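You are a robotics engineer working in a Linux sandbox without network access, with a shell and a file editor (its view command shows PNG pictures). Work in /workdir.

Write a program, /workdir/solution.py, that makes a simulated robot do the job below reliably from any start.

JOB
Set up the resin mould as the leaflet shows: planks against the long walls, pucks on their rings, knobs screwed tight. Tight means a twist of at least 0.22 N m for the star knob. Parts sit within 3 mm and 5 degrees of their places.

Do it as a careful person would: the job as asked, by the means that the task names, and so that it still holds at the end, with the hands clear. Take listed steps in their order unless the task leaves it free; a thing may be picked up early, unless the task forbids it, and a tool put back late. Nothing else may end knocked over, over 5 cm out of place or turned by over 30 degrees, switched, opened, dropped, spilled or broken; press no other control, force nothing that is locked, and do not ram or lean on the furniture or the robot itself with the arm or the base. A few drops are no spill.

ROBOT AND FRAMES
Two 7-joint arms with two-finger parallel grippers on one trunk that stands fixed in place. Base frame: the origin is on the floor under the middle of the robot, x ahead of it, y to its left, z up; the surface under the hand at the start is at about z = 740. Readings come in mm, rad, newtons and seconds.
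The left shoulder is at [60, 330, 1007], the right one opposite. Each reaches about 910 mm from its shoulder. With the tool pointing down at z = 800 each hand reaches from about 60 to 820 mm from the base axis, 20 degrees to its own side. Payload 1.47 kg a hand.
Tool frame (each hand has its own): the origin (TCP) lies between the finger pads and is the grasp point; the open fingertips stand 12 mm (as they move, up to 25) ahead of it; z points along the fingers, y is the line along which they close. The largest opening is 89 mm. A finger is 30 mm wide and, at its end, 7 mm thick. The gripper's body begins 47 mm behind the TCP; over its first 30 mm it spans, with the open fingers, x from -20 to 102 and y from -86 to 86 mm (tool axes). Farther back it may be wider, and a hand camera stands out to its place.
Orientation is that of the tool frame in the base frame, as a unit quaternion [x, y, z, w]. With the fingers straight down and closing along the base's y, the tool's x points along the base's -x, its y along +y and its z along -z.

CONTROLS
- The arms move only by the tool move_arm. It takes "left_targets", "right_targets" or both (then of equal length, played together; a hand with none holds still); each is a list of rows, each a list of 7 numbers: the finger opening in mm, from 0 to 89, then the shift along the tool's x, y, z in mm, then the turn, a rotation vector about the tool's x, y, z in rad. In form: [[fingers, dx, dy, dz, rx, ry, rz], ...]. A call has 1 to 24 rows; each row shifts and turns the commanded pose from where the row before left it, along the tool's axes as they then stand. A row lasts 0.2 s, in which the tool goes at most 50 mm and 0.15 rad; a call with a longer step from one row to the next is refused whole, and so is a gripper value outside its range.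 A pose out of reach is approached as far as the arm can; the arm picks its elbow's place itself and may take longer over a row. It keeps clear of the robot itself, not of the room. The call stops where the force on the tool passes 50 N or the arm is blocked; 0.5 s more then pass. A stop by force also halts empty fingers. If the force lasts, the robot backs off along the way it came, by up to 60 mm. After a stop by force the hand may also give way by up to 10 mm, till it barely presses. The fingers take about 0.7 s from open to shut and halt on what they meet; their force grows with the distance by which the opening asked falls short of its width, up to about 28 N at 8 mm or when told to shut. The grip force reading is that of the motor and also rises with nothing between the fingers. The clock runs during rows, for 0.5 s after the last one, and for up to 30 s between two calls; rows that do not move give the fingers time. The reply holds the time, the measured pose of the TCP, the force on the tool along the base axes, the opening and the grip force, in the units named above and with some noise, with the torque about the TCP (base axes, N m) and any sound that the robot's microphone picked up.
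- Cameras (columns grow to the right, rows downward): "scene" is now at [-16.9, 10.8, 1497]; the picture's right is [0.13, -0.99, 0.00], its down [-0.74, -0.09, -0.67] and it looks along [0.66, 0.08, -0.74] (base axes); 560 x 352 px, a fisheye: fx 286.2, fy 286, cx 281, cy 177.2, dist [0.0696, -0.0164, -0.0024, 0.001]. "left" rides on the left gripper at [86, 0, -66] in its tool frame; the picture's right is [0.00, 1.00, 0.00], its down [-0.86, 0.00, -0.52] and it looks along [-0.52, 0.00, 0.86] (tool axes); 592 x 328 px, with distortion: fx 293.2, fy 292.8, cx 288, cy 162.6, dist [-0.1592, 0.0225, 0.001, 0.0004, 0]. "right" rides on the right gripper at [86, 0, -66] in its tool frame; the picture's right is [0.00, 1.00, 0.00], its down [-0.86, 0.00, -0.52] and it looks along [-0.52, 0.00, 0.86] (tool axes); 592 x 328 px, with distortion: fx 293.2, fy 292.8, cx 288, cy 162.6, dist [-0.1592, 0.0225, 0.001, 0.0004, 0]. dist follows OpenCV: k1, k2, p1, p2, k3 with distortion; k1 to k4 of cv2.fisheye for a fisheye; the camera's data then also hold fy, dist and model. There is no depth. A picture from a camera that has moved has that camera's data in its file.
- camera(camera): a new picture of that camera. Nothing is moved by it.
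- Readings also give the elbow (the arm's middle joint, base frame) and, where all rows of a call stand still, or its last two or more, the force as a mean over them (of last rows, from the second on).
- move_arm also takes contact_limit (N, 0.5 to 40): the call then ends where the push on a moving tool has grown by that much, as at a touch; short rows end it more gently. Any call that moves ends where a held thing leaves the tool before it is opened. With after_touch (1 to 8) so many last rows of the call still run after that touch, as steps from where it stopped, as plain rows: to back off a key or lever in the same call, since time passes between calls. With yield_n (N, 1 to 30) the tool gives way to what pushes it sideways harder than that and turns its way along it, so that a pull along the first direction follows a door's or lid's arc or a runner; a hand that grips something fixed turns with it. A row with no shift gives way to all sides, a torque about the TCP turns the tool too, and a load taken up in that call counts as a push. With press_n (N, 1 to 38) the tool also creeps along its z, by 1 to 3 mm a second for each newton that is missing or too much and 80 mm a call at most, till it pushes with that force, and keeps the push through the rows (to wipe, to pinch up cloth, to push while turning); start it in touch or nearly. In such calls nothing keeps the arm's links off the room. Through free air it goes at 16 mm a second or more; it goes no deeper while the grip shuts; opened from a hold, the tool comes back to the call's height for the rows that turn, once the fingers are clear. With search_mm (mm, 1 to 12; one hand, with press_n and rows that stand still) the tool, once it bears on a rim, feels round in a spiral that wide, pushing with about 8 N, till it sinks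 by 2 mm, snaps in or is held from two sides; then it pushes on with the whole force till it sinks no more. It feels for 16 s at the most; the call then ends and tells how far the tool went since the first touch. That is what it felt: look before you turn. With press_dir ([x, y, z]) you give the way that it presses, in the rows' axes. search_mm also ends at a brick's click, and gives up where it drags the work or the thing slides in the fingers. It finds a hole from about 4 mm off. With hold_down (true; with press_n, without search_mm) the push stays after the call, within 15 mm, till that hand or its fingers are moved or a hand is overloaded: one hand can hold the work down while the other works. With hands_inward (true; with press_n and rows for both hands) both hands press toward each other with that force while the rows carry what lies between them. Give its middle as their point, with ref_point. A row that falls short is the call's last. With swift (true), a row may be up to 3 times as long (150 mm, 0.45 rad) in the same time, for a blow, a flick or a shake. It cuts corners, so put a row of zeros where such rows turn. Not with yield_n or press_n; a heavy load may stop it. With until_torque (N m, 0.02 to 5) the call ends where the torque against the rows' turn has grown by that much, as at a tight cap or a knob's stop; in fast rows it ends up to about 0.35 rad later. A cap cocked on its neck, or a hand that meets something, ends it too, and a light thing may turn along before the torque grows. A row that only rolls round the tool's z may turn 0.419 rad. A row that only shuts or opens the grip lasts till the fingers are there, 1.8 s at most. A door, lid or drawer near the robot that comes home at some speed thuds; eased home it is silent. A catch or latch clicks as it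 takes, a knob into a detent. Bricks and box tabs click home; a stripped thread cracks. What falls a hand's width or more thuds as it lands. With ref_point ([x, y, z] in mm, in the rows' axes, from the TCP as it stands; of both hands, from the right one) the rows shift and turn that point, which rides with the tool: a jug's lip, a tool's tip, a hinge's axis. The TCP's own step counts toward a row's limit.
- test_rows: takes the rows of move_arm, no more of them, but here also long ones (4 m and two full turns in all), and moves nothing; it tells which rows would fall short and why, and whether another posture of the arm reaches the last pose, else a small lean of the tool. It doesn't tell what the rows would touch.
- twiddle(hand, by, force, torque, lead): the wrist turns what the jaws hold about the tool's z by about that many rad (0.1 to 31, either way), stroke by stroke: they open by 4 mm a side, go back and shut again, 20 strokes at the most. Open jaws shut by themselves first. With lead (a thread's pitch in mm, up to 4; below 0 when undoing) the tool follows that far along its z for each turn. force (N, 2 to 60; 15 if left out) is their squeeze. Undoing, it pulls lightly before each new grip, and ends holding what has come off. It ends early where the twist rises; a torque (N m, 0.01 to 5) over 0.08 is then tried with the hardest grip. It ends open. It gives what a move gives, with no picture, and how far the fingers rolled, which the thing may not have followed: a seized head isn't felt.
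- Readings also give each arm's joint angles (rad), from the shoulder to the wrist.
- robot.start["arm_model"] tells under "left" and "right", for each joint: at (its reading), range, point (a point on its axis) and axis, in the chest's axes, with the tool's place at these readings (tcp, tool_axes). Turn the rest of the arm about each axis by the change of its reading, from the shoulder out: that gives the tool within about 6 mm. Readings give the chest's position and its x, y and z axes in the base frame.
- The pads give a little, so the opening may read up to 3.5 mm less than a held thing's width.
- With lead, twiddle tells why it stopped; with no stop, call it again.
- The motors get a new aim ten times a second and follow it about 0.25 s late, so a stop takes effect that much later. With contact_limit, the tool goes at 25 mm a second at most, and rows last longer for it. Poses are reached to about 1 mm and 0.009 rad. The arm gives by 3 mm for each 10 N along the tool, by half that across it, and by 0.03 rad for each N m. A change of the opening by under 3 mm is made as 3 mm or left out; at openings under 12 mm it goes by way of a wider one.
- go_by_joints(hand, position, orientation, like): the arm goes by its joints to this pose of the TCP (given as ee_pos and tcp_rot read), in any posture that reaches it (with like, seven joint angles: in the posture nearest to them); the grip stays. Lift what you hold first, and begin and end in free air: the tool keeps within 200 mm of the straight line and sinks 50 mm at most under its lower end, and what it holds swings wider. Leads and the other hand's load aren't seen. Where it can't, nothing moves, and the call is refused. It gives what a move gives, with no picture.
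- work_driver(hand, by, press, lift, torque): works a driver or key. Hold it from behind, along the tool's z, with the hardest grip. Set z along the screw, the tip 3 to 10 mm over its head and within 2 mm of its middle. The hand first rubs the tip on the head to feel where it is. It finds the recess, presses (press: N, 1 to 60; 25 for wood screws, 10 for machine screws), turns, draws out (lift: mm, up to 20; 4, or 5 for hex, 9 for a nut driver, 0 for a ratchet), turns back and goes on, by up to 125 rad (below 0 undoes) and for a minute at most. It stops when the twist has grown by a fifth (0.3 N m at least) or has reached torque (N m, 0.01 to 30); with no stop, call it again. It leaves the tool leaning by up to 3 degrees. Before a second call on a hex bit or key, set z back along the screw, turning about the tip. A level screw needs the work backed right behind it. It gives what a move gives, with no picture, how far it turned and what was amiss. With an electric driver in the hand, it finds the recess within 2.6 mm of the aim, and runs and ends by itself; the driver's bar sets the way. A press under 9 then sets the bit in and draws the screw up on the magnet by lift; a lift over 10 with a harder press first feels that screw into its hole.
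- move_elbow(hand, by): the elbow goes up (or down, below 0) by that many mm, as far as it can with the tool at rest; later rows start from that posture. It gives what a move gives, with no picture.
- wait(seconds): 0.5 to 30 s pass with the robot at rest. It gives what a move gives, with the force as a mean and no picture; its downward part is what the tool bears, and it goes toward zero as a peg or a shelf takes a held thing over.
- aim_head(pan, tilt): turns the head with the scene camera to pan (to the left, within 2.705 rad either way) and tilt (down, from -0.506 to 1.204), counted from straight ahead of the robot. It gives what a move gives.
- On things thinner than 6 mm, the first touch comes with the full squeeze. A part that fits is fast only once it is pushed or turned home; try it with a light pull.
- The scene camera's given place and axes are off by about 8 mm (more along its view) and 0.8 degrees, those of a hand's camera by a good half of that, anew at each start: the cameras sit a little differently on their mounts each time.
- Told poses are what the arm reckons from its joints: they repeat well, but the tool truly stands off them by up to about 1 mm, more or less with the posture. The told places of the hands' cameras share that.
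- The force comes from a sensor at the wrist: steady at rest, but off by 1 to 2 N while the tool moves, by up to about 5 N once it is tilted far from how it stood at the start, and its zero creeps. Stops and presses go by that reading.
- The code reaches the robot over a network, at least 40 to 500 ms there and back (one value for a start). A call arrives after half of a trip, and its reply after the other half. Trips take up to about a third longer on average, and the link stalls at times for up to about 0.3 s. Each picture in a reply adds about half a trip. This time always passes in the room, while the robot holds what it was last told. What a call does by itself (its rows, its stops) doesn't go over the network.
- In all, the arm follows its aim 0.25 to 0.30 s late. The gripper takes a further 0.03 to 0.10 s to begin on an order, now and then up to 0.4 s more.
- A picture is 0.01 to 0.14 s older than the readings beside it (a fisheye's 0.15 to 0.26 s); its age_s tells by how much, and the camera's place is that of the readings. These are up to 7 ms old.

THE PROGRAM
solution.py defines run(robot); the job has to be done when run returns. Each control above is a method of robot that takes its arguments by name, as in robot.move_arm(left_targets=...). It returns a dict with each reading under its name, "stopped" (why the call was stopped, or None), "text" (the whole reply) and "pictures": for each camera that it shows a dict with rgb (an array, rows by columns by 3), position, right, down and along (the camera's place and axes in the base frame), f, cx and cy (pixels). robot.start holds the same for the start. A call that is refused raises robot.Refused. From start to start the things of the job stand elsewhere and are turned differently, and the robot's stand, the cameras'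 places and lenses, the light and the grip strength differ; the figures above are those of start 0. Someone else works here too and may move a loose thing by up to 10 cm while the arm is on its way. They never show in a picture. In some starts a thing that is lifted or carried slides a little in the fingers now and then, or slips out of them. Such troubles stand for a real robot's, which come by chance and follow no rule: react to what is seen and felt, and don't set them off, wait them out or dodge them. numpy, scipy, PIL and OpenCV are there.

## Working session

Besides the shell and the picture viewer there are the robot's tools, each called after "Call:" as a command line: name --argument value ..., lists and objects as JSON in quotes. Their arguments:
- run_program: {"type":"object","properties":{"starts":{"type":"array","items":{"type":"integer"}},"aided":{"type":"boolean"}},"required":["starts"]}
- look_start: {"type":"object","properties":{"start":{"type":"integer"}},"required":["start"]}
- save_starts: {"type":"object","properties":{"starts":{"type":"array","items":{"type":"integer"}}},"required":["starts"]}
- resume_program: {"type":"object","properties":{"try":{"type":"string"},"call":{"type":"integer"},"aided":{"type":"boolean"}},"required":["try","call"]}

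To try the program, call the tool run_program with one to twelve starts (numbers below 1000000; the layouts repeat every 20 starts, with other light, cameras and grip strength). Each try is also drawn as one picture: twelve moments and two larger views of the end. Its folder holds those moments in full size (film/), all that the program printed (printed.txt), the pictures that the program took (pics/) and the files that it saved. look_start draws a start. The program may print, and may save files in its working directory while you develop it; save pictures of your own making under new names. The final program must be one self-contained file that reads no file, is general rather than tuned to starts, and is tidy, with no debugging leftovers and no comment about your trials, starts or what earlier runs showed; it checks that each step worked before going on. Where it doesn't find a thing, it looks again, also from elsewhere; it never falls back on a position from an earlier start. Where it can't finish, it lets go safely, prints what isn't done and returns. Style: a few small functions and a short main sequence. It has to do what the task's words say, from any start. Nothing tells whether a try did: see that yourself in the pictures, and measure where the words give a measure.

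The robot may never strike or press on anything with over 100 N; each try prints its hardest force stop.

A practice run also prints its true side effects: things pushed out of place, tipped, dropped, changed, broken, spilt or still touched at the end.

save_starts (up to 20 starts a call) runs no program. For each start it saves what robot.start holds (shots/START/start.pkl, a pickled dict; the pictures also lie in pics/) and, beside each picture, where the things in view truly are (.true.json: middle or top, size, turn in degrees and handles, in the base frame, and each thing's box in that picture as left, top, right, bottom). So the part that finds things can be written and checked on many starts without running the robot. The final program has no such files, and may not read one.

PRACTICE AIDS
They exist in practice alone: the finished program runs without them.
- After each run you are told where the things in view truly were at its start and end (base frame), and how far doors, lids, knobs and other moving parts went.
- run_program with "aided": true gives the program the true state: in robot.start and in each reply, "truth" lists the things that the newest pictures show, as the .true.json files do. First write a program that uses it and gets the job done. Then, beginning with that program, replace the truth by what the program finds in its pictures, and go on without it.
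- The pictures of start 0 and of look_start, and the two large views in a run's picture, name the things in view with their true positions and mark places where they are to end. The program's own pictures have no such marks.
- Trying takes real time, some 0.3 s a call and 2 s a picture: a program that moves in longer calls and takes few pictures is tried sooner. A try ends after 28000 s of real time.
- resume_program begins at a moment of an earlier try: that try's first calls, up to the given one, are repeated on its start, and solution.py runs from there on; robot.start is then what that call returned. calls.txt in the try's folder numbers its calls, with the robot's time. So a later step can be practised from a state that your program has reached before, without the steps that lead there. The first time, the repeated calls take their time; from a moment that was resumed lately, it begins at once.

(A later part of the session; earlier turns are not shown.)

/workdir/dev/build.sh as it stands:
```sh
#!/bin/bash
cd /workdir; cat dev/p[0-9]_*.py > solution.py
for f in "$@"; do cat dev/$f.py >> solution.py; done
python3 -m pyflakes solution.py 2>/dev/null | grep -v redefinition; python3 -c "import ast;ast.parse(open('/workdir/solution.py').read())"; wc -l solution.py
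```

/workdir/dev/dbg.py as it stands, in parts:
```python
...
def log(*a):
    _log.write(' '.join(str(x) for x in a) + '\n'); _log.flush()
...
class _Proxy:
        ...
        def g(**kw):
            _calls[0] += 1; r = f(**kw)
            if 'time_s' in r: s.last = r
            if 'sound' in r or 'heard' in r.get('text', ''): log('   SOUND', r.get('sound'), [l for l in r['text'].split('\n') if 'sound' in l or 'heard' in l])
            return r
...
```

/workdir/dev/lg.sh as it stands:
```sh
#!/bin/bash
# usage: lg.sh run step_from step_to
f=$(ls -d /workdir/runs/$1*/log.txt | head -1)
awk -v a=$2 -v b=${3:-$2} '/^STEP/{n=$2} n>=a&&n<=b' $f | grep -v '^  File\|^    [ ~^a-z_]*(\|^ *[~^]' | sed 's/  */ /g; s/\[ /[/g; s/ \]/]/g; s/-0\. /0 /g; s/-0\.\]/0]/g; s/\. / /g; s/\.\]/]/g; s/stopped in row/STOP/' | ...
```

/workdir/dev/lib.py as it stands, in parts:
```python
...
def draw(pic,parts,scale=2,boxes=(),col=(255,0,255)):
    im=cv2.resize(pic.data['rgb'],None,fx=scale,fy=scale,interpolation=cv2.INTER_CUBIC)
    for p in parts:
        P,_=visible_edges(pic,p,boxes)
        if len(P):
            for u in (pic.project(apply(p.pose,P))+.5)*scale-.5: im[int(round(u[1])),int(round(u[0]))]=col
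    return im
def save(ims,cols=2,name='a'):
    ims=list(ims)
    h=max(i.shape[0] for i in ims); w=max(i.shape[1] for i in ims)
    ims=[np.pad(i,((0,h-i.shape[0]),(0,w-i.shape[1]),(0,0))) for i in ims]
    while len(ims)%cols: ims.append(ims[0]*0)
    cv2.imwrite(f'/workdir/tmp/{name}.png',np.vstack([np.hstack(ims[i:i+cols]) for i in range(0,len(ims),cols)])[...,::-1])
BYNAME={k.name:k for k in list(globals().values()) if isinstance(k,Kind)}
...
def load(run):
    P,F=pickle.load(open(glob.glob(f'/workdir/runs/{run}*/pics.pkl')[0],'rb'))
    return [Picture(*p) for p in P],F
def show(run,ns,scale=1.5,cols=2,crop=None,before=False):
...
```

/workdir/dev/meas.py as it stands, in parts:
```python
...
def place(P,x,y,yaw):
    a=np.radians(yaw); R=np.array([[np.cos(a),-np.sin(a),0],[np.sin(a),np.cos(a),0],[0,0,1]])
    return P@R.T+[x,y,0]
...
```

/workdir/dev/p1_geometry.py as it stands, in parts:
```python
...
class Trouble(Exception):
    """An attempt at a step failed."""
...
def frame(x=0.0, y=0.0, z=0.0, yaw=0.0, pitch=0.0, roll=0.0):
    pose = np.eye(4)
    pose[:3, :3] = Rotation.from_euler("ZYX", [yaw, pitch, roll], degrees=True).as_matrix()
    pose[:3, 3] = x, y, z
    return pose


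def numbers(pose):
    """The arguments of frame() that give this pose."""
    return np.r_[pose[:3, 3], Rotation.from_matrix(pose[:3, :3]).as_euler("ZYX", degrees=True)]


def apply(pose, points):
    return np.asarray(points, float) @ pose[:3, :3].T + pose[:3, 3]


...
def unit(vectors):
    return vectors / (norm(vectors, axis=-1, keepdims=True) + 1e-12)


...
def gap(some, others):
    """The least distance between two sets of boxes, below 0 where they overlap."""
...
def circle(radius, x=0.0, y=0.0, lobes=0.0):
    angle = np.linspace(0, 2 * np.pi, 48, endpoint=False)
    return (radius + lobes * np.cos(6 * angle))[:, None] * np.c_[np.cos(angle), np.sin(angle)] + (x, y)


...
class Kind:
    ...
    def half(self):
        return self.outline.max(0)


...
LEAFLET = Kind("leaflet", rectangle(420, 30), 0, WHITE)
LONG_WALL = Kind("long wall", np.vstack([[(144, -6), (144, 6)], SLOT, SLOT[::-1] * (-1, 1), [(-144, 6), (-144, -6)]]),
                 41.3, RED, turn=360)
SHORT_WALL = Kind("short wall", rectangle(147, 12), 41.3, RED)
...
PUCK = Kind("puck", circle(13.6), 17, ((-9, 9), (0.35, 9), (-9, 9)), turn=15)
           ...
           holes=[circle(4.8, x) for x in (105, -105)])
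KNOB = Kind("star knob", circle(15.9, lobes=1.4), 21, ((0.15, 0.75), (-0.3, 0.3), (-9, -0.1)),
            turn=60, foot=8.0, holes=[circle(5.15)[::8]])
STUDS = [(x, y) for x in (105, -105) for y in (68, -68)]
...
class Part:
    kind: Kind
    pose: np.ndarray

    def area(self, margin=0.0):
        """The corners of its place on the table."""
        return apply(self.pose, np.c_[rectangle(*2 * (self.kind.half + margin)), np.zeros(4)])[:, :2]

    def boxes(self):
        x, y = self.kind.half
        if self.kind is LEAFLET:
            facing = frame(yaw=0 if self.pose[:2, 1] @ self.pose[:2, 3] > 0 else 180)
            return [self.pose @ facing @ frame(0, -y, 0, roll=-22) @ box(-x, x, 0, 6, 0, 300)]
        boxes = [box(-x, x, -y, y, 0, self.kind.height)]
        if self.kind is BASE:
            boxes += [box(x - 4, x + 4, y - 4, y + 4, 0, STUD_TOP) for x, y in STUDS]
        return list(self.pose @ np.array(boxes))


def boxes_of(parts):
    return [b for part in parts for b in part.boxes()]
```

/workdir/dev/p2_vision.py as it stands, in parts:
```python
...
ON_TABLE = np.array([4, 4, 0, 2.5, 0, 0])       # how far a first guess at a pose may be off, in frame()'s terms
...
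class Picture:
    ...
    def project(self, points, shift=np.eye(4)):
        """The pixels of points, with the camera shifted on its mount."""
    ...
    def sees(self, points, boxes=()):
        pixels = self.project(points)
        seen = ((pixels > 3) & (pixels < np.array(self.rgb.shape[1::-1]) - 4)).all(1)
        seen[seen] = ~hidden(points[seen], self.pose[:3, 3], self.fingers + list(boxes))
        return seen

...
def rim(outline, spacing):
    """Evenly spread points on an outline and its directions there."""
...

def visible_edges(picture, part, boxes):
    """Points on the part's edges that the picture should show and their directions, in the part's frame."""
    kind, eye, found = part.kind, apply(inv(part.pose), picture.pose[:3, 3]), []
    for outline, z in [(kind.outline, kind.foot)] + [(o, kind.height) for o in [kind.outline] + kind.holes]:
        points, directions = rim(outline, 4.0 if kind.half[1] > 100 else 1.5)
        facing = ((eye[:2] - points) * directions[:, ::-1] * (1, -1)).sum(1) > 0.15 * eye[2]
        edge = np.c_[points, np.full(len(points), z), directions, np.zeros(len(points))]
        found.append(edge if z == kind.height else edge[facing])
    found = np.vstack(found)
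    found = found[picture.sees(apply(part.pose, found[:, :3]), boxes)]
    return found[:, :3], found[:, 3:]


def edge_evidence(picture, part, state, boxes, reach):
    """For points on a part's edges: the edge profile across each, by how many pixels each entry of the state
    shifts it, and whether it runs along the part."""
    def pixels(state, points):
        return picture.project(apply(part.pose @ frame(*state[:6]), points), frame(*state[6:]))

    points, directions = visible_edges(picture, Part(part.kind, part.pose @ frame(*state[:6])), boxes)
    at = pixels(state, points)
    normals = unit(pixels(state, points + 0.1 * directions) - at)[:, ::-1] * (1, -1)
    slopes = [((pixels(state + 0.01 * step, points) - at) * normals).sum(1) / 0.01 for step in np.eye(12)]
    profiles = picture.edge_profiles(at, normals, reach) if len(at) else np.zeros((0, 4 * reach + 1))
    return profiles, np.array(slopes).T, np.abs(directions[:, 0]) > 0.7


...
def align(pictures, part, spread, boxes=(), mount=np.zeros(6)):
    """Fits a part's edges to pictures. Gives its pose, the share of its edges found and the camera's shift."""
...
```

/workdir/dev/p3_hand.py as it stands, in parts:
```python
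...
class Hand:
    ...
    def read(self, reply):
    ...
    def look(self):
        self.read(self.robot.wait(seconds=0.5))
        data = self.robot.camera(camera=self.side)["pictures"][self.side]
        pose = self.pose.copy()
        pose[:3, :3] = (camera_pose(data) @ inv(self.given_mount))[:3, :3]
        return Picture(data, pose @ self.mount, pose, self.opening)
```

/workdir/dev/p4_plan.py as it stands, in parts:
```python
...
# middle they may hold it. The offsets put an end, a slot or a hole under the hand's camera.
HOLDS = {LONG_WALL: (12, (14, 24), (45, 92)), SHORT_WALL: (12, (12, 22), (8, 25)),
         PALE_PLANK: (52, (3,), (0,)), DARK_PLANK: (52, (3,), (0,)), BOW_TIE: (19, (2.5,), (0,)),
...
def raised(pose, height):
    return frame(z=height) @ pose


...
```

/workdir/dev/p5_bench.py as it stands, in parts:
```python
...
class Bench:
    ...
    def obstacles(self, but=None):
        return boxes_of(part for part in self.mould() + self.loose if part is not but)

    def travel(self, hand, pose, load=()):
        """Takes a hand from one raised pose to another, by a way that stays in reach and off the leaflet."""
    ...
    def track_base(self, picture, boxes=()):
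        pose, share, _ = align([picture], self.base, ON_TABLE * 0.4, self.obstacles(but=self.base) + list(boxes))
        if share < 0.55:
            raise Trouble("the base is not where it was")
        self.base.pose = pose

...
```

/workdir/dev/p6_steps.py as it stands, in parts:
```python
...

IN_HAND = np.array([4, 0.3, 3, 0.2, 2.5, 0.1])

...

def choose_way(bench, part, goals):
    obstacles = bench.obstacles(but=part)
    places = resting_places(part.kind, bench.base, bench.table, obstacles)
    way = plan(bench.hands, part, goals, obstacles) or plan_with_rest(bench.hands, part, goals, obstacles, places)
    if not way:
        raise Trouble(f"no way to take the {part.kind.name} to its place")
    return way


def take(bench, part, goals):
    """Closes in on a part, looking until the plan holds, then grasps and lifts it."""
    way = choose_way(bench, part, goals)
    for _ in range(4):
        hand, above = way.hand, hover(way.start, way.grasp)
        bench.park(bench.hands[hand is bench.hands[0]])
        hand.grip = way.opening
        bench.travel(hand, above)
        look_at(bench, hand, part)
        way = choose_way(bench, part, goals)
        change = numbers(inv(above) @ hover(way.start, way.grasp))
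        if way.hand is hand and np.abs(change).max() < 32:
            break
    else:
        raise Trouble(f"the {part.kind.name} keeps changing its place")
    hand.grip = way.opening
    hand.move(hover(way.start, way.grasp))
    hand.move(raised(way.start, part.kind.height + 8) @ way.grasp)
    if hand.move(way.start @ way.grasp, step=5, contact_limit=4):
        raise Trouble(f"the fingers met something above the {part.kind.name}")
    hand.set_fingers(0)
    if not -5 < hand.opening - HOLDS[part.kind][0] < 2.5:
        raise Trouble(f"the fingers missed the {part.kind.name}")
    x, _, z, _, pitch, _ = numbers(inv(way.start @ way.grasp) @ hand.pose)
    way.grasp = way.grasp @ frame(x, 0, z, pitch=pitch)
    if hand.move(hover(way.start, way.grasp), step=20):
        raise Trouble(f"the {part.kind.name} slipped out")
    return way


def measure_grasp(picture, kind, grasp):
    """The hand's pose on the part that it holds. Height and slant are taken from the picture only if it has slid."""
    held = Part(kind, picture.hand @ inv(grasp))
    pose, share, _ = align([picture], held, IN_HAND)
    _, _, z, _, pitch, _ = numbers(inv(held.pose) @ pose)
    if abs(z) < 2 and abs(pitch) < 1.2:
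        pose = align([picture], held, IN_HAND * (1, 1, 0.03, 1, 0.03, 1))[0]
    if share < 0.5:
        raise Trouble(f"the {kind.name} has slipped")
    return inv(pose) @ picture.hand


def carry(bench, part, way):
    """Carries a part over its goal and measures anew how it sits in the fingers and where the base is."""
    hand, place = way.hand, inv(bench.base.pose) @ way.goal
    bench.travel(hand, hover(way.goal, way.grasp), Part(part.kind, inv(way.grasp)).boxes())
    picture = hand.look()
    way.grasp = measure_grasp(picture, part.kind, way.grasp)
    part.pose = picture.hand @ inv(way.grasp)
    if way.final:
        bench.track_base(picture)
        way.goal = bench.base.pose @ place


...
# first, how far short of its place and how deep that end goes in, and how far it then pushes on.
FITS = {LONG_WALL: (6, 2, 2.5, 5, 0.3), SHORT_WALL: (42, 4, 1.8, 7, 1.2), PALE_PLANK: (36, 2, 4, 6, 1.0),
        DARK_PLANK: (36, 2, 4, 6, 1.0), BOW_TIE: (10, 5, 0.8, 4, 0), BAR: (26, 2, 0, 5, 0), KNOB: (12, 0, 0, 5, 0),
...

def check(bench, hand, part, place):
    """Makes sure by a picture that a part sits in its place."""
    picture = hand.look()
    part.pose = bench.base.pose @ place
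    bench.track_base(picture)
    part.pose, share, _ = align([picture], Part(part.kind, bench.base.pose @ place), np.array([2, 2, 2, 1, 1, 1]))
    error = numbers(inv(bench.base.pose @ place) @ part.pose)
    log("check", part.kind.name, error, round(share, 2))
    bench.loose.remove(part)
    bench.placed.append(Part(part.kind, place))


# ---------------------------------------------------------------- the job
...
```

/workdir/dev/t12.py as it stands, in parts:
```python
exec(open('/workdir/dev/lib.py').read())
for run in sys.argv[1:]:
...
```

```bash
cd /workdir; python3 - <<'E'
def sub(f,a,b,n=1):
    s=open(f).read(); assert a in s,(f,a); open(f,'w').write(s.replace(a,b,n))
def between(f,a,b,new):
    s=open(f).read(); i=s.index(a); j=s.index(b,i); open(f,'w').write(s[:i]+new+s[j:])
f='dev/p6_steps.py'
between(f,'IN_HAND =','def choose_way','''HELD, SLID = np.array([0.8, 0.4, 0.3, 0.3, 0.2, 0.3]), np.array([1.5, 0.5, 3.5, 0.4, 2, 0.5])


def refine(pictures, part, boxes):
    """Fits a standing part to pictures, either way round. Gives its pose and the share of its edges found."""
    spread = ON_TABLE * (1.3, 1.3, 0, max(1, 150 / part.kind.half[0]), 0, 0)
    fits = [align(pictures, Part(part.kind, part.pose @ frame(yaw=turn)), spread, boxes)
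            for turn in ((0, 180) if part.kind.turn == 360 else (0,))]
    return max(fits, key=lambda fit: fit[1])[:2]


def look_at(bench, hand, part, above):
    """Measures a part and its neighbours from above it; a long part also from over one of its ends."""
    along = unit(above[:3, 0] * (1, 1, 0))
    ends = [frame(*shift * along) @ above for shift in (-130, 75) if part.kind.half[0] > 100]
    pictures = []
    for pose in sorted(ends, key=hand.slack)[-1:] + [above]:
        bench.travel(hand, pose)
        pictures.append(hand.look())
    for other in bench.loose:
        near = gap(other.boxes(), part.boxes()) < 40 and other.kind is not LEAFLET
        if near:
            pose, share = refine(pictures, other, bench.obstacles(but=other))
            if share > 0.6:
                other.pose = pose
            elif other is part:
                raise Trouble(f"the {part.kind.name} is not where it was seen")


''')
sub(f,'''        bench.travel(hand, above)
        look_at(bench, hand, part)
''','''        look_at(bench, hand, part, above)
''')
between(f,'def measure_grasp','def carry','''def measure_grasp(picture, kind, grasp):
    """The hand's pose on the part that it holds: as it was grasped, unless the picture shows that it has slid."""
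    held = picture.hand @ inv(grasp)
    pose, share, _ = align([picture], Part(kind, held), HELD)
    slid_pose, slid_share, _ = align([picture], Part(kind, raised(held, -4)), SLID)
    if max(share, slid_share) < 0.5:
        raise Trouble(f"the {kind.name} has slipped")
    return inv(slid_pose if slid_share > share + 0.17 else pose) @ picture.hand


''')
sub(f,'LONG_WALL: (6, 2, 2.5, 5, 0.3)','LONG_WALL: (6, 2, 2.5, 5, 0.8)')
between(f,'def check','    log("check"','''def check(bench, hand, part, place):
    """Makes sure by a picture that a part sits in its place. A wall is seen from the side, to tell its height."""
    spread = np.array([2, 2, 0.5, 1, 0.3, 0.3])
    if part.kind in (LONG_WALL, SHORT_WALL):
        bench.travel(hand, frame(*-115 * unit(bench.base.pose[:2, :2] @ place[:2, 3]), 25) @ hand.pose)
        spread = np.array([1, 0.25, 3, 0.1, 1.5, 0.3])
    picture = hand.look()
    part.pose = bench.base.pose @ place
    bench.track_base(picture)
    part.pose, share, _ = align([picture], Part(part.kind, bench.base.pose @ place), spread)
    error = numbers(inv(bench.base.pose @ place) @ part.pose)
''')
sub('dev/p4_plan.py','(14, 24), (45, 92))','(14, 24), (0, 45, 92))')
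E
dev/build.sh dbg
```

```text
1096 solution.py
```

Call:
run_program --starts '[8,10]' --aided true

```text
start 8: the program ran to its end; ended at 780 s after 462 calls; force stops 0; side effects: mould knob on the floor; picture: runs/016_start8/film.png
truly, at the start (base frame, mm): long mould wall middle [592.0, 162.0, 761.0], turned -6.0 degrees; short mould wall middle [644.0, -381.0, 761.0], turned 3.0 degrees; clamp bar middle [542.0, -249.0, 747.0], turned 1.0 degrees; long mould wall middle [597.0, 212.0, 761.0], turned -6.0 degrees; short mould wall middle [569.0, -491.0, 761.0], turned 89.0 degrees; clamp bar middle [609.0, -321.0, 747.0], turned -8.0 degrees; pale oak plank middle [640.0, 286.0, 750.0], turned -2.0 degrees; dark oak plank middle [612.0, 414.0, 750.0], turned 160.0 degrees; bow tie middle [452.0, -427.0, 748.0], turned 89.0 degrees; pressure puck middle [417.0, 163.0, 748.0], turned -80.0 degrees; pressure puck middle [396.0, 82.0, 748.0], turned -79.0 degrees; pressure puck middle [409.0, 20.0, 748.0], turned -111.0 degrees; pressure puck middle [415.0, -77.0, 748.0], turned -101.0 degrees; star knob middle [350.0, -88.0, 750.0], turned 82.0 degrees; star knob middle [416.0, -131.0, 750.0], turned -112.0 degrees; star knob middle [377.0, -217.0, 750.0], turned -35.0 degrees
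truly, at the end (base frame, mm): long mould wall middle [667.0, -52.0, 773.0], turned 84.0 degrees; short mould wall middle [604.0, 82.0, 773.0], turned -6.0 degrees; clamp bar middle [584.0, -111.0, 802.0], turned -6.0 degrees; long mould wall middle [515.0, -36.0, 773.0], turned -96.0 degrees; short mould wall middle [578.0, -169.0, 773.0], turned 174.0 degrees; clamp bar middle [599.0, 24.0, 802.0], turned -6.0 degrees; pale oak plank middle [548.0, -39.0, 768.0], turned -96.0 degrees; dark oak plank middle [635.0, -48.0, 768.0], turned 84.0 degrees; bow tie middle [592.0, -44.0, 778.0], turned 84.0 degrees; pressure puck middle [544.0, -107.0, 786.0], turned -144.0 degrees; star knob middle [416.0, -131.0, 750.0], turned -112.0 degrees; star knob middle [377.0, -217.0, 750.0], turned -35.0 degrees; star knob middle [426.0, -350.0, 750.0], turned -171.0 degrees; flat wax tin middle [733.0, 842.0, 750.0], turned -96.0 degrees
13 the clamp bar slipped out
14 the fingers missed the star knob
14 the star knob is not where it was seen
14 the star knob is not where it was seen
14 the star knob is not where it was seen
EXC Trouble('the star knob is not where it was seen')
calls 462 time 780.3

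start 10: the program ran to its end; ended at 360 s after 221 calls; force stops 0; side effects: none; picture: runs/016_start10/film.png
truly, at the start (base frame, mm): long mould wall middle [542.0, 162.0, 761.0], turned -6.0 degrees; short mould wall middle [584.0, -417.0, 761.0], turned -15.0 degrees; clamp bar middle [499.0, -253.0, 747.0], turned 1.0 degrees; long mould wall middle [508.0, 220.0, 761.0], turned 0.0 degrees; short mould wall middle [382.0, -470.0, 761.0], turned 95.0 degrees; clamp bar middle [486.0, -321.0, 747.0], turned -4.0 degrees; pale oak plank middle [586.0, 282.0, 750.0], turned 5.0 degrees; dark oak plank middle [637.0, 376.0, 750.0], turned -2.0 degrees; bow tie middle [551.0, -501.0, 748.0], turned 109.0 degrees; pressure puck middle [360.0, 170.0, 748.0], turned -88.0 degrees; pressure puck middle [356.0, 81.0, 748.0], turned 54.0 degrees; pressure puck middle [335.0, 10.0, 748.0], turned 98.0 degrees; pressure puck middle [341.0, -44.0, 748.0], turned 11.0 degrees; star knob middle [311.0, -110.0, 750.0], turned 132.0 degrees; star knob middle [362.0, -183.0, 750.0], turned -78.0 degrees; star knob middle [311.0, -259.0, 750.0], turned 98.0 degrees
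truly, at the end (base frame, mm): long mould wall middle [616.0, -52.0, 773.0], turned 84.0 degrees; short mould wall middle [553.0, 80.0, 773.0], turned -5.0 degrees; clamp bar middle [499.0, -253.0, 747.0], turned 1.0 degrees; long mould wall middle [464.0, -38.0, 773.0], turned -96.0 degrees; short mould wall middle [528.0, -170.0, 773.0], turned 174.0 degrees; clamp bar middle [486.0, -321.0, 747.0], turned -4.0 degrees; pale oak plank middle [586.0, 282.0, 750.0], turned 5.0 degrees; dark oak plank middle [631.0, 347.0, 750.0], turned -2.0 degrees; bow tie middle [551.0, -501.0, 748.0], turned 109.0 degrees; pressure puck middle [360.0, 170.0, 748.0], turned -88.0 degrees; pressure puck middle [356.0, 81.0, 748.0], turned 54.0 degrees; pressure puck middle [335.0, 10.0, 748.0], turned 98.0 degrees; pressure puck middle [341.0, -44.0, 748.0], turned 11.0 degrees; star knob middle [311.0, -110.0, 750.0], turned 132.0 degrees; star knob middle [362.0, -183.0, 750.0], turned -78.0 degrees; star knob middle [311.0, -259.0, 750.0], turned 98.0 degrees
1 the long wall slipped out
3 the short wall slipped out
5 the dark plank slipped out
5 no way to take the dark plank to its place
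5 no way to take the dark plank to its place
5 no way to take the dark plank to its place
EXC Trouble('no way to take the dark plank to its place')
calls 221 time 360.0
```

```bash
cd /workdir; grep -h "^check\|^STEP\|TROUBLE\|SOUND" runs/016_start8/log.txt | sed 's/  */ /g' | cut -c1-150; dev/lg.sh 016_start8 14 | head -24; echo; dev/lg.sh 016_start10 5 | head -16
```

```text
STEP 1 long wall [76. 0.] call 47 base [591. -43.7 -5.9]
check long wall [-0.1 -0.1 0.6 0. 0. 0.1] 0.73
STEP 2 long wall [-76. 0.] call 83 base [591. -43.7 -5.9]
check long wall [-0.1 -0. 0.1 0. 0. 0. ] 0.78
STEP 3 short wall [ 0. 126.] call 115 base [590.6 -43.4 -6.1]
check short wall [ 0.9 0.1 0.8 0. 0.1 -0.1] 0.7
STEP 4 short wall [ 0. -126.] call 141 base [591.2 -43.9 -5.9]
check short wall [ 1.2 -0.1 3.1 -0. 0.2 -0. ] 0.73
STEP 5 dark plank [44. 0.] call 167 base [591.5 -43.9 -5.9]
check dark plank [-0.7 -0.6 0. -0.1 0. 0. ] 0.83
STEP 6 pale plank [-44. 0.] call 201 base [590.4 -43.4 -6.1]
check pale plank [-0.3 -0.5 -0. -0.1 0.1 0. ] 0.92
STEP 7 bow tie [0. 0.] call 235 base [590.3 -43.6 -6.1]
check bow tie [ 1.1 -0.5 0.4 0.4 0.2 0. ] 0.79
STEP 8 puck [50. 68.] call 263 base [590.2 -43.8 -5.9]
check puck [ 2.8 -0.6 -0.1 0. -0. -0. ] 0.74
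STEP 9 puck [ 50. -68.] call 285 base [590.4 -43.2 -6.1]
check puck [ 2.7 0.6 -0.1 -0. 0. -0. ] 0.71
STEP 10 puck [-50. 68.] call 307 base [591.1 -44. -5.9]
check puck [-0.8 0.7 -0.1 -0. 0. -0. ] 0.79
STEP 11 puck [-50. -68.] call 330 base [595.5 -44.6 -5.8]
check puck [ 4.6 -0. -0.3 0. 0. -0. ] 0.88
STEP 12 clamp bar [ 0. 68.] call 352 base [595.2 -44.3 -5.8]
check clamp bar [-1.1 -0.3 -0.5 -0.1 -0.1 0. ] 0.88
STEP 13 clamp bar [ 0. -68.] call 382 base [591.4 -44.1 -5.9]
TROUBLE the clamp bar slipped out
STEP 13 clamp bar [ 0. -68.] call 398 base [591.4 -44.1 -5.9]
check clamp bar [ 0.6 0.5 -0.4 0.1 0. 0. ] 0.89
STEP 14 star knob [105. 68.] call 426 base [591.1 -43.9 -5.9]
TROUBLE the fingers missed the star knob
STEP 14 star knob [105. 68.] call 438 base [591.1 -43.9 -5.9]
 SOUND None ['heard: thud, thud']
TROUBLE the star knob is not where it was seen
STEP 14 star knob [105. 68.] call 446 base [591.1 -43.9 -5.9]
TROUBLE the star knob is not where it was seen
STEP 14 star knob [105. 68.] call 454 base [591.1 -43.9 -5.9]
TROUBLE the star knob is not where it was seen
STEP 14 star knob [105 68] call 426 base [591.1 -43.9 -5.9]
 427 r 13 [-201 -499.4 260 -29.1 0 0] err [-2.2 0.7 -0.3 -0.2 -0.2 0.4] F [-0.2 0.4 -0.4] T [-7 -2 1] w 33.6 
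 way left cost 2.5 grasp [-3.4 0 32.8 0 -10 0] goal [105 68 69 -20 0 0] slack 44 44 True
 430 l 23 [-231.1 -66.8 129.8 -129.1 -10 0] err [0 0.4 -0.5 0.1 -0.1 0] F [0.4 0.1 0.8] T [-2 6 1] w 43.5 
 align 77 star knob [0 2.8 0 6.1 0 0] 0.79 
 way left cost 2.4 grasp [-3.4 0 32.8 0 -10 0] goal [105 68 69 -20 0 0] slack 40 44 True
 433 l 1 [-233.6 -64.8 129.8 -123 -10 0] err [-0.4 -0.2 0.4 0 0.1 0] F [0.4 -0.2 0.1] T [1 5 1] w 43.5 
 434 l 2 [-233.6 -64.8 61.8 -123 -10 0] err [-0.1 0 -1.1 -0.1 0 -0.1] F [0.5 0 0.4] T [0 10 1] w 43.5 
 435 l 6 [-233.6 -64.8 32.8 -123 -10 0] err [0.3 -0.1 0.1 -0.1 -0.1 0] F [0.5 -0.1 0.4] T [1 8 1] w 43.5 
 436 l 1 [-233.3 -65 32.9 -123.1 -10.1 0] err [0.1 0.1 0.9 0.1 0.2 0.1] F [0.6 -0.2 0.6] T [3 8 1] w 36.9 
TROUBLE the fingers missed the star knob
 437 l 3 [-233.2 -64.9 130 -123 -9.8 0.1] err [-0.1 -0.2 0.3 0 -0.1 0] F [0.3 0.1 -0.2] T [-3 4 2] w 36.9 
 438 r 1 [-203.2 -498.7 259.7 -29.3 -0.2 0.4] err [0.4 0.4 0 0.1 0.1 -0.1] F [-0.3 0 -0.1] T [-1 -5 1] w 33.6 
STEP 14 star knob [105 68] call 438 base [591.1 -43.9 -5.9]
 439 l 22 [-307.6 535.2 260 40.9 0 0] err [-0.1 0.7 -0.9 -0.1 -0.1 -0.1] F [0 0.1 -0.2] T [-2 0 2] w 36.9 
 way left cost 1.7 grasp [-3.4 0 32.8 0 -10 0] goal [105 68 69 -20 0 0] slack 41 44 True
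 SOUND None ['heard: thud, thud']
 442 l 12 [-203.2 621.4 129.8 125.9 -10 0] err [0 -0.3 -1.3 0.1 0 0.1] F [-0.1 -0.3 0.4] T [1 -2 2] w 44.1 
 align 79 star knob [-4.4 18.6 0 -2.5 0 0] 0.38 
TROUBLE the star knob is not where it was seen
 445 l 1 [-203.3 620.9 130 125.9 -10.1 0] err [-0.2 -0.3 0.7 0 0 0] F [-0.3 0.2 0.7] T [-7 -3 2] w 44.1 
 446 r 1 [-202.8 -498.2 259.7 -29.1 -0.1 0.3] err [-0.1 -0.3 -0.1 0 0 0] F [-0.1 0.3 -0.2] T [-5 -1 0] w 33.6 
STEP 14 star knob [105 68] call 446 base [591.1 -43.9 -5.9]
 447 l 12 [-307.6 535.2 260 40.9 0 0] err [0.3 -0.1 -0.4 -0.1 0 -0.1] F [0.1 0.2 0.2] T [-5 2 1] w 44.1 

STEP 5 dark plank [44 0] call 192 base [540.3 -45.1 -5.6]
 193 r 13 [-153.1 -492.1 260 -29.4 0 0] err [0 -0.7 1.2 0.2 -0.1 -0.1] F [0 0.2 0.1] T [-1 -1 0] w 17.9 
 way left cost 13.2 grasp [0 0 25.3 0 0 0] goal [27 0 18 90 0 0] slack 59 79 True
 196 l 7 [-79.2 418.2 122.3 3 0 0] err [0.6 -0.1 0.4 -0.1 0 0] F [0 0 0] T [1 -2 0] w 63.8 
 199 l 4 [50.6 425.1 122.3 3 0 0] err [0.9 0.6 0 -0.1 0 -0.1] F [0.2 -0.2 -0.3] T [2 -1 0] w 63.8 
 align 38 pale plank [1.4 0.8 0 0.2 0 0] 0.87 
 align 38 pale plank [-1.5 6.1 0 0.2 0 0] 0.55 
 align 38 dark plank [4.8 3.1 0 0.5 0 0] 0.93 
 align 38 dark plank [-4.9 -2.2 0 0.3 0 0] 0.39 
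 way left cost 13.2 grasp [0 0 25.3 0 0 0] goal [27 0 18 90 0 0] slack 61 79 True
 202 l 1 [55.2 428.5 122.3 3.5 0 0] err [0.6 0.2 0.3 0 0.4 0.5] F [-0.6 -0.3 -0.2] T [4 -11 0] w 63.8 
 203 l 2 [55.2 428.5 53.3 3.5 0 0] err [-0.2 0.2 0.1 0 0 -0.1] F [0 -0.4 -0.2] T [5 -1 -1] w 63.8 
 204 l 6 [55.2 428.5 25.3 3.5 0 0] err [0.2 -0.5 -0.2 0 0 -0.1] F [-0.5 -0.4 -0.5] T [6 -7 0] w 63.8 
 205 l 1 [55.4 427.9 25.1 3.5 0 -0.1] err [0 -0.1 0.1 0 -0.1 0.1] F [-1.2 -0.6 1] T [9 9 3] w 52.1 
 206 l 5 [55.4 428.5 122.2 3.5 -0.1 0] err [0 0.3 0.6 0 -0.1 0] F [-0.5 -0.3 -0.2] T [3 -9 -1] w 41.4 STOP 5 (left ha 
TROUBLE the dark plank slipped out
```

```bash
cd /workdir; dev/lg.sh 016_start8 11 | cut -c1-130| grep -v "^ [0-9]* [lr] [0-9]* .* w 3[39]"; dev/lg.sh 016_start8 8 | grep "align\|way"; python3 - <<'E'
exec(open('dev/lib.py').read())
show('016_start8',[62,63,64,77],scale=1.3)
E
```

```text
STEP 11 puck [-50 -68] call 330 base [595.5 -44.6 -5.8]
 331 r 16 [-205.8 -498.9 260 -29.2 0 0] err [-1.2 1.9 2.5 -0.2 -0.1 0] F [-0.2 0.1 0.1] T [-1 -4 1] w 32.5 
 way right cost 4.9 grasp [0 0 27.3 0 0 0] goal [-50 -68 38 0 0 0] slack 69 60 True
 334 r 18 [-197.7 188.5 124.3 65.8 0 0] err [0.3 0.1 -3.2 0.3 0.3 -0.3] F [-0.2 0 -0.1] T [1 -6 2] w 38.4 
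 align 60 puck [-0.2 0.4 0 -1.5 0 0] 0.88 
 way right cost 4.9 grasp [0 0 27.3 0 0 0] goal [-50 -68 38 0 0 0] slack 69 60 True
 337 r 1 [-197.8 188.9 124.3 64.3 0 0] err [0.4 -0.2 1.1 0.2 0.1 -0.1] F [-0.2 0.1 -0.1] T [-1 -3 0] w 38.4 
 338 r 2 [-197.8 188.9 52.3 64.3 0 0] err [-0.4 0 0 0 0 0.2] F [-0.3 1.1 0.3] T [-12 -4 1] w 38.4 
 339 r 5 [-197.8 188.9 27.3 64.3 0 0] err [-0.5 -0.8 -0.7 0.1 -0.1 0.1] F [0 0.3 -0.1] T [-5 -2 0] w 38.4 
 340 r 1 [-198.3 188 26.6 64.4 -0.1 0.1] err [0.2 -0.2 0.1 -0.1 0 0] F [-0.2 0.1 0.2] T [-4 -4 1] w 27.9 
 341 r 5 [-198.3 188 123.7 64.3 -0.1 0] err [0.4 0.2 0.3 0 0 0.1] F [-0.1 0 -0.3] T [-1 -2 1] w 27.9 
 342 r 9 [-51 -68 123.7 0 -0.1 0] err [-0.1 0.1 0.7 0 -0.3 -0.2] F [0.3 0 0.2] T [0 3 0] w 27.9 
 align 61 puck [-0.4 0 -0.1 0 0 0] 0.55 
 align 61 puck [-2.3 -0.4 2.2 0 -0.2 0] 0.89 
 align 61 base [1.6 0.1 0 0 0 0] 0.97 
 345 r 3 [-48.6 -67.6 71.5 0 0.1 0] err [-0.4 1.1 0.2 0.1 -0.1 0.3] F [-0.6 0 -0.2] T [0 -8 0] w 27.9 
 346 r 3 [-48.6 -67.6 66.5 0 0.1 0] err [0.1 -0.7 -0.3 -0.2 0.2 0] F [-0.2 0.1 -0.3] T [-1 -3 0] w 27.9 
 347 r 1 [-48.5 -68.3 66.2 -0.2 0.3 0] err [-0.1 0.1 0.1 0 0 0] F [-0.2 0 -0.2] T [0 -3 0] w 27.9 
 348 r 9 [-48.6 -68.2 66.3 -0.2 0.3 0] err [1.3 0.5 -1.7 0 -0.1 0.1] F [-1.3 -0.8 4.8] T [4 -3 1] w 27.9 
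 349 r 1 [-47.3 -67.7 64.6 -0.2 0.2 0.1] err [-0.1 -0.1 0.1 0 0.1 -0.1] F [-0.2 0 0.1] T [0 -3 0] w 32.5 
 350 r 4 [-48.6 -67.6 125.5 0 0.1 0] err [-1 -0.8 -3.1 -0.1 0 0.1] F [-0.3 0.1 -0.1] T [-1 -4 1] w 32.5 
 align 62 base [-1.9 0.1 0 0 0 0] 0.95 
 align 62 puck [4.6 0 -0.3 0 0 0] 0.88 
check puck [4.6 0 -0.3 0 0 0] 0.88
 way left cost 3.2 grasp [0 0 27.3 0 0 0] goal [50 68 38 0 0 0] slack 39 53 True
 align 48 puck [-0.7 0.9 0 5.9 0 0] 1.0 
 align 48 puck [-0.3 1.3 0 -2.2 0 0] 0.99 
 way left cost 3.2 grasp [0 0 27.3 0 0 0] goal [50 68 38 0 0 0] slack 39 53 True
 align 49 puck [-1 -0.2 0 0 0 0] 0.61 
 align 49 puck [-2.2 -0.2 2.1 0 -1 0] 0.91 
 align 49 base [0.1 0.3 0 -0.2 0 0] 0.97 
 align 50 base [0.1 0.3 0 0 0 0] 0.99 
 align 50 puck [2.8 -0.6 -0.1 0 0 0] 0.74 
```

View /workdir/tmp/a.png

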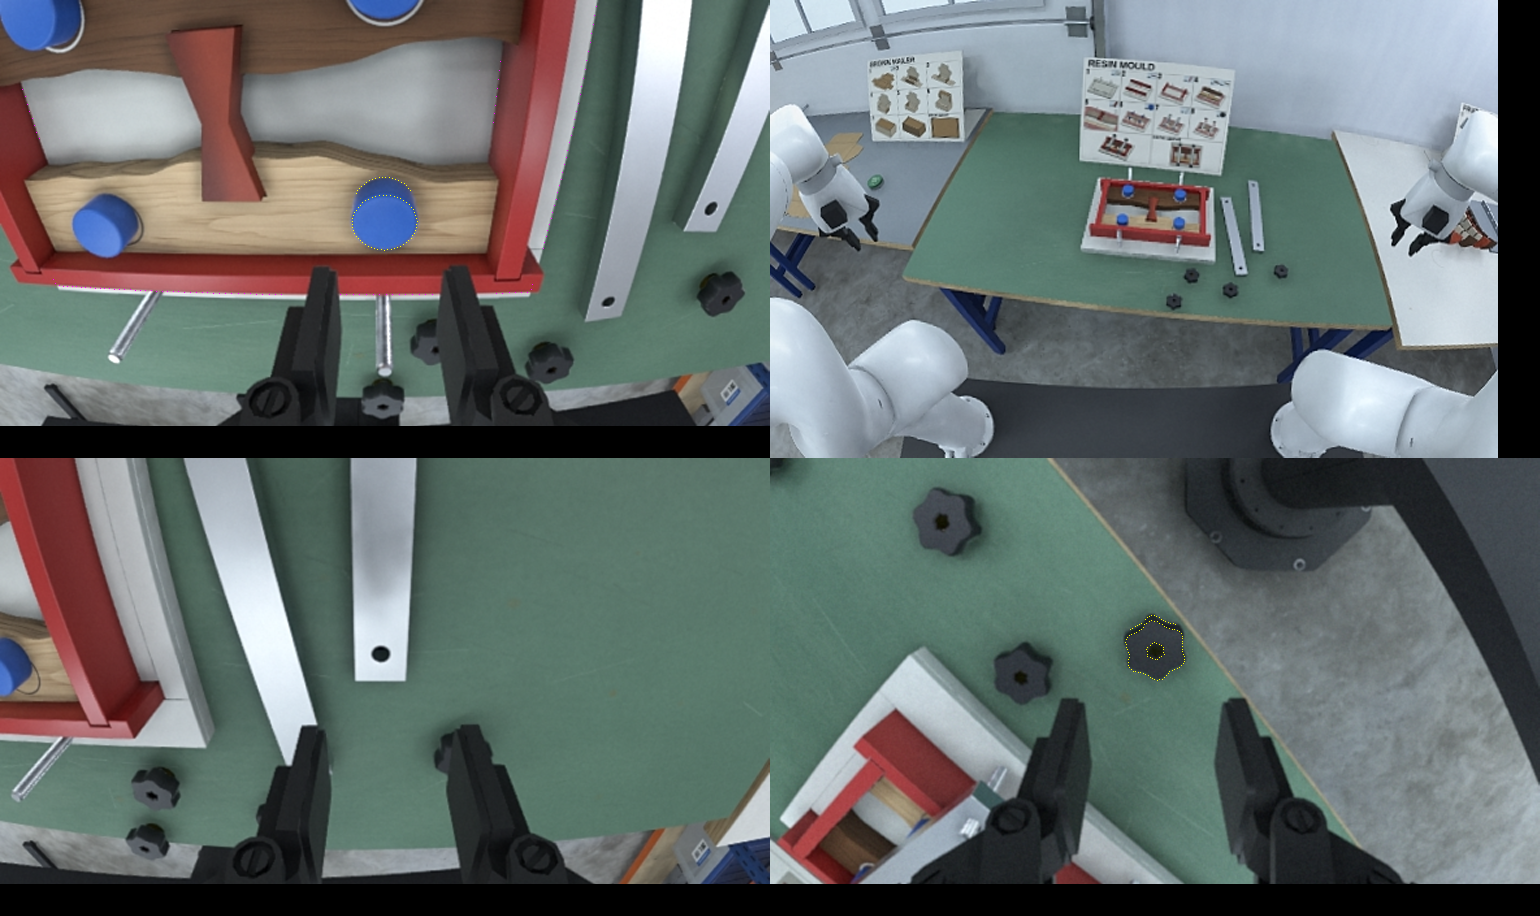

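```bash
cd /workdir; python3 - <<'E'
exec(open('dev/lib.py').read())
P,F=load('016_start8'); ims=[]
for name in ('puck','bow tie','clamp bar','pale plank'):
    f=[f for f in F if f[1]==name and np.allclose(f[4],HELD)][0]; p=P[f[0]]
    print(name,f[0],[ (numbers(inv(f[2])@g[3]),round(g[6],2)) for g in F if g[0]==f[0] and g[1]==name])
    im=draw(p,[Part(BYNAME[name],f[2])],scale=4,col=(255,255,0))
    im=cv2.resize(im,None,fx=1,fy=1)
    ims.append({'puck':im[640:1140,900:1400],'bow tie':im[480:1200,900:1400],'clamp bar':im[0:720,850:1450],'pale plank':cv2.resize(im[0:1312,600:1750],None,fx=.55,fy=.55,interpolation=cv2.INTER_AREA)}[name])
save(ims[:3],3)
E
```

```text
puck 49 [(array([-0.98, -0.2 , -0.04, -0.  , -0.02, -0.  ]), np.float64(0.61)), (array([-2.24, -0.2 , -1.91,  0.  , -1.01, -0.03]), np.float64(0.91))]
bow tie 45 [(array([-0.44, -0.16, -0.11, -0.05, -0.03,  0.05]), np.float64(0.72)), (array([-0.99, -0.28, -0.76, -0.15,  0.46,  0.12]), np.float64(0.78))]
clamp bar 66 [(array([-1.1 , -0.07,  0.09, -0.17, -0.12,  0.01]), np.float64(0.55)), (array([-0.23, -0.41, -4.71,  0.07, -3.69,  0.08]), np.float64(0.83))]
pale plank 41 [(array([ 0.16,  1.03, -0.21, -0.09, -0.02, -0.12]), np.float64(0.53)), (array([-0.12, -0.41, -5.33, -0.43,  0.65,  0.16]), np.float64(0.85))]
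```

View /workdir/tmp/a.png

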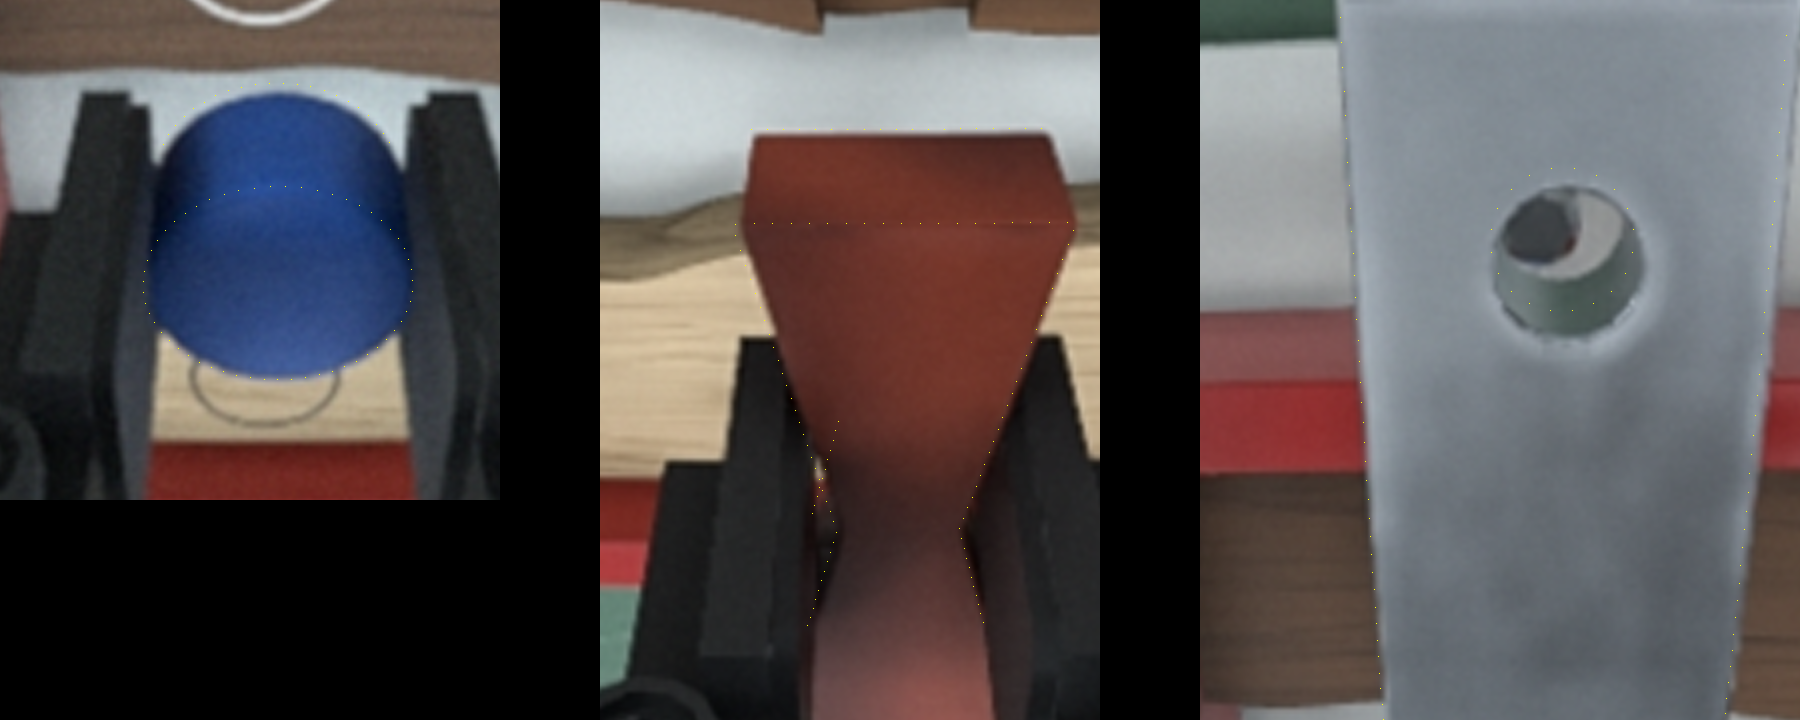

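```bash
cd /workdir; python3 - <<'E'
def sub(f,a,b,n=1):
    s=open(f).read(); assert a in s,(f,a); open(f,'w').write(s.replace(a,b,n))
def between(f,a,b,new):
    s=open(f).read(); i=s.index(a); j=s.index(b,i); open(f,'w').write(s[:i]+new+s[j:])
sub('dev/p1_geometry.py','''    pose: np.ndarray

''','''    pose: np.ndarray
    fitted: list = field(default_factory=list)      # parts that sit in it, with poses in its frame

''')
sub('dev/p1_geometry.py','''        return list(self.pose @ np.array(boxes))''','''        return list(self.pose @ np.array(boxes + boxes_of(self.fitted)))''')
sub('dev/p1_geometry.py','circle(15.9, lobes=1.4)','circle(15.9, lobes=-1.4)')
sub('dev/p1_geometry.py','circle(5.15)[::8]','circle(5.15)[4::8]')
between('dev/p2_vision.py','def visible_edges','def edge_evidence','''def visible_edges(picture, part, boxes):
    """Points on the part's edges that the picture should show and their directions, in the part's frame."""
    points, directions, spacing = [], [], 3.0 if part.kind.half[1] > 100 else 1.5
    for kind, pose in [(part.kind, np.eye(4))] + [(other.kind, other.pose) for other in part.fitted]:
        eye = apply(inv(part.pose @ pose), picture.pose[:3, 3])
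        for outline, z in [(kind.outline, kind.foot)] + [(o, kind.height) for o in [kind.outline] + kind.holes]:
            at, along = rim(outline, spacing)
            shown = (((eye[:2] - at) * along[:, ::-1] * (1, -1)).sum(1) > 0.15 * eye[2]) | (z == kind.height)
            points.append(apply(pose, np.c_[at, np.full(len(at), z)])[shown])
            directions.append(along[shown] @ pose[:3, :2].T)
    points, directions = np.vstack(points), np.vstack(directions)
    seen = picture.sees(apply(part.pose, points), boxes)
    return points[seen], directions[seen]


''')
sub('dev/p2_vision.py','visible_edges(picture, Part(part.kind, part.pose @ frame(*state[:6])), boxes)','visible_edges(picture, replace(part, pose=part.pose @ frame(*state[:6])), boxes)')
E
cat > dev/t14.py <<'E'
exec(open('/workdir/dev/lib.py').read())
P,F=load('016_start8')
inhand=[f for f in F if f[1]=='puck' and np.allclose(f[4],HELD)]
pick=[f for f in F if f[1]=='puck' and f[4][0]>5 and f[6]>.7]
for r,foot,top in ((13.6,0,17),(13.2,.5,16.5),(13.4,1,16),(13,.5,16.5),(13.2,1,16.5),(13.2,1,17),(13.5,1.5,16.5),(13,1,16),(13.4,1,17.5),(13.6,1.5,17)):
    k=replace(PUCK,outline=circle(r),foot=foot,height=top)
    a=[align([P[f[0]]],Part(k,f[2]),HELD) for f in inhand]; a1=[align([P[f[0]]],Part(k,raised(f[2],-4)),SLID) for f in inhand]
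    b=[align([P[f[0]]],Part(k,f[3]),ON_TABLE*.3) for f in pick]
    print(r,foot,top,'H0 %.2f x %.2f'%(np.mean([x[1] for x in a]),np.mean([numbers(inv(f[2])@x[0])[0] for f,x in zip(inhand,a)])),'H1 %.2f'%np.mean([x[1] for x in a1]),np.mean([numbers(inv(f[2])@x[0])[[0,2]] for f,x in zip(inhand,a1)],0),
      'pick %.2f dx %.2f'%(np.mean([x[1] for x in b]),np.mean([(x[0]-f[3])[:3,3]@P[f[0]].hand[:3,0] for f,x in zip(pick,b)])))
# rings
for name in ('dark plank','pale plank'):
    f=max([f for f in F if f[1]==name and f[4][0]>5],key=lambda f:f[6])
    for n in (f[0]-1,f[0]):
      for sx in (68,-68):
        p=P[n]; c=np.array([sx,-6])
        if not p.sees(apply(f[3],[[sx,-6,20]]))[0]: continue
        prof=[ndimage.map_coordinates(p.rgb.mean(2),p.project(apply(f[3],np.c_[circle(r,*c),np.full(48,20)])).T[::-1],order=1).mean() for r in np.arange(12,18.1,.5)]
        print(name,n,sx,np.round(prof).astype(int))
E
python3 dev/t14.py
```

```text
13.6 0 17 H0 0.55 x -0.58 H1 0.87 [-2.17 -1.83] pick 0.79 dx -0.01
13.2 0.5 16.5 H0 0.80 x -0.24 H1 0.85 [0.49 1.01] pick 0.82 dx -0.06
13.4 1 16 H0 0.60 x -0.22 H1 0.73 [0.96 1.67] pick 0.83 dx -0.29
13 0.5 16.5 H0 0.60 x -0.02 H1 0.84 [1.14 1.69] pick 0.72 dx 0.13
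13.2 1 16.5 H0 0.65 x -0.05 H1 0.75 [1.19 1.53] pick 0.82 dx 0.03
13.2 1 17 H0 0.84 x 0.11 H1 0.84 [0.5  0.52] pick 0.83 dx 0.17
13.5 1.5 16.5 H0 0.75 x 0.08 H1 0.75 [0.59 0.8 ] pick 0.83 dx -0.07
13 1 16 H0 0.51 x -0.02 H1 0.75 [2.15 2.91] pick 0.66 dx 0.07
13.4 1 17.5 H0 0.80 x -0.06 H1 0.83 [-0.82 -1.15] pick 0.82 dx 0.32
13.6 1.5 17 H0 0.72 x 0.03 H1 0.72 [-0.36 -0.51] pick 0.83 dx 0.10
dark plank 34 68 [103 114 131 150 165 171 167 154 136 120 109 102  98]
dark plank 34 -68 [ 95  97 112 143 180 199 189 155 121 100  94  94  95]
dark plank 35 68 [104 113 132 159 184 196 190 167 140 120 109 105 104]
dark plank 35 -68 [ 93  93  97 127 173 199 177 132  88  75  75  72  72]
pale plank 39 -68 [178 179 178 168 139 111 125 159 178 181 180 179 179]
pale plank 40 68 [168 169 169 159 124  97 105 131 136 137 136 129 129]
pale plank 40 -68 [192 190 183 171 156 148 152 166 180 188 192 192 192]
```

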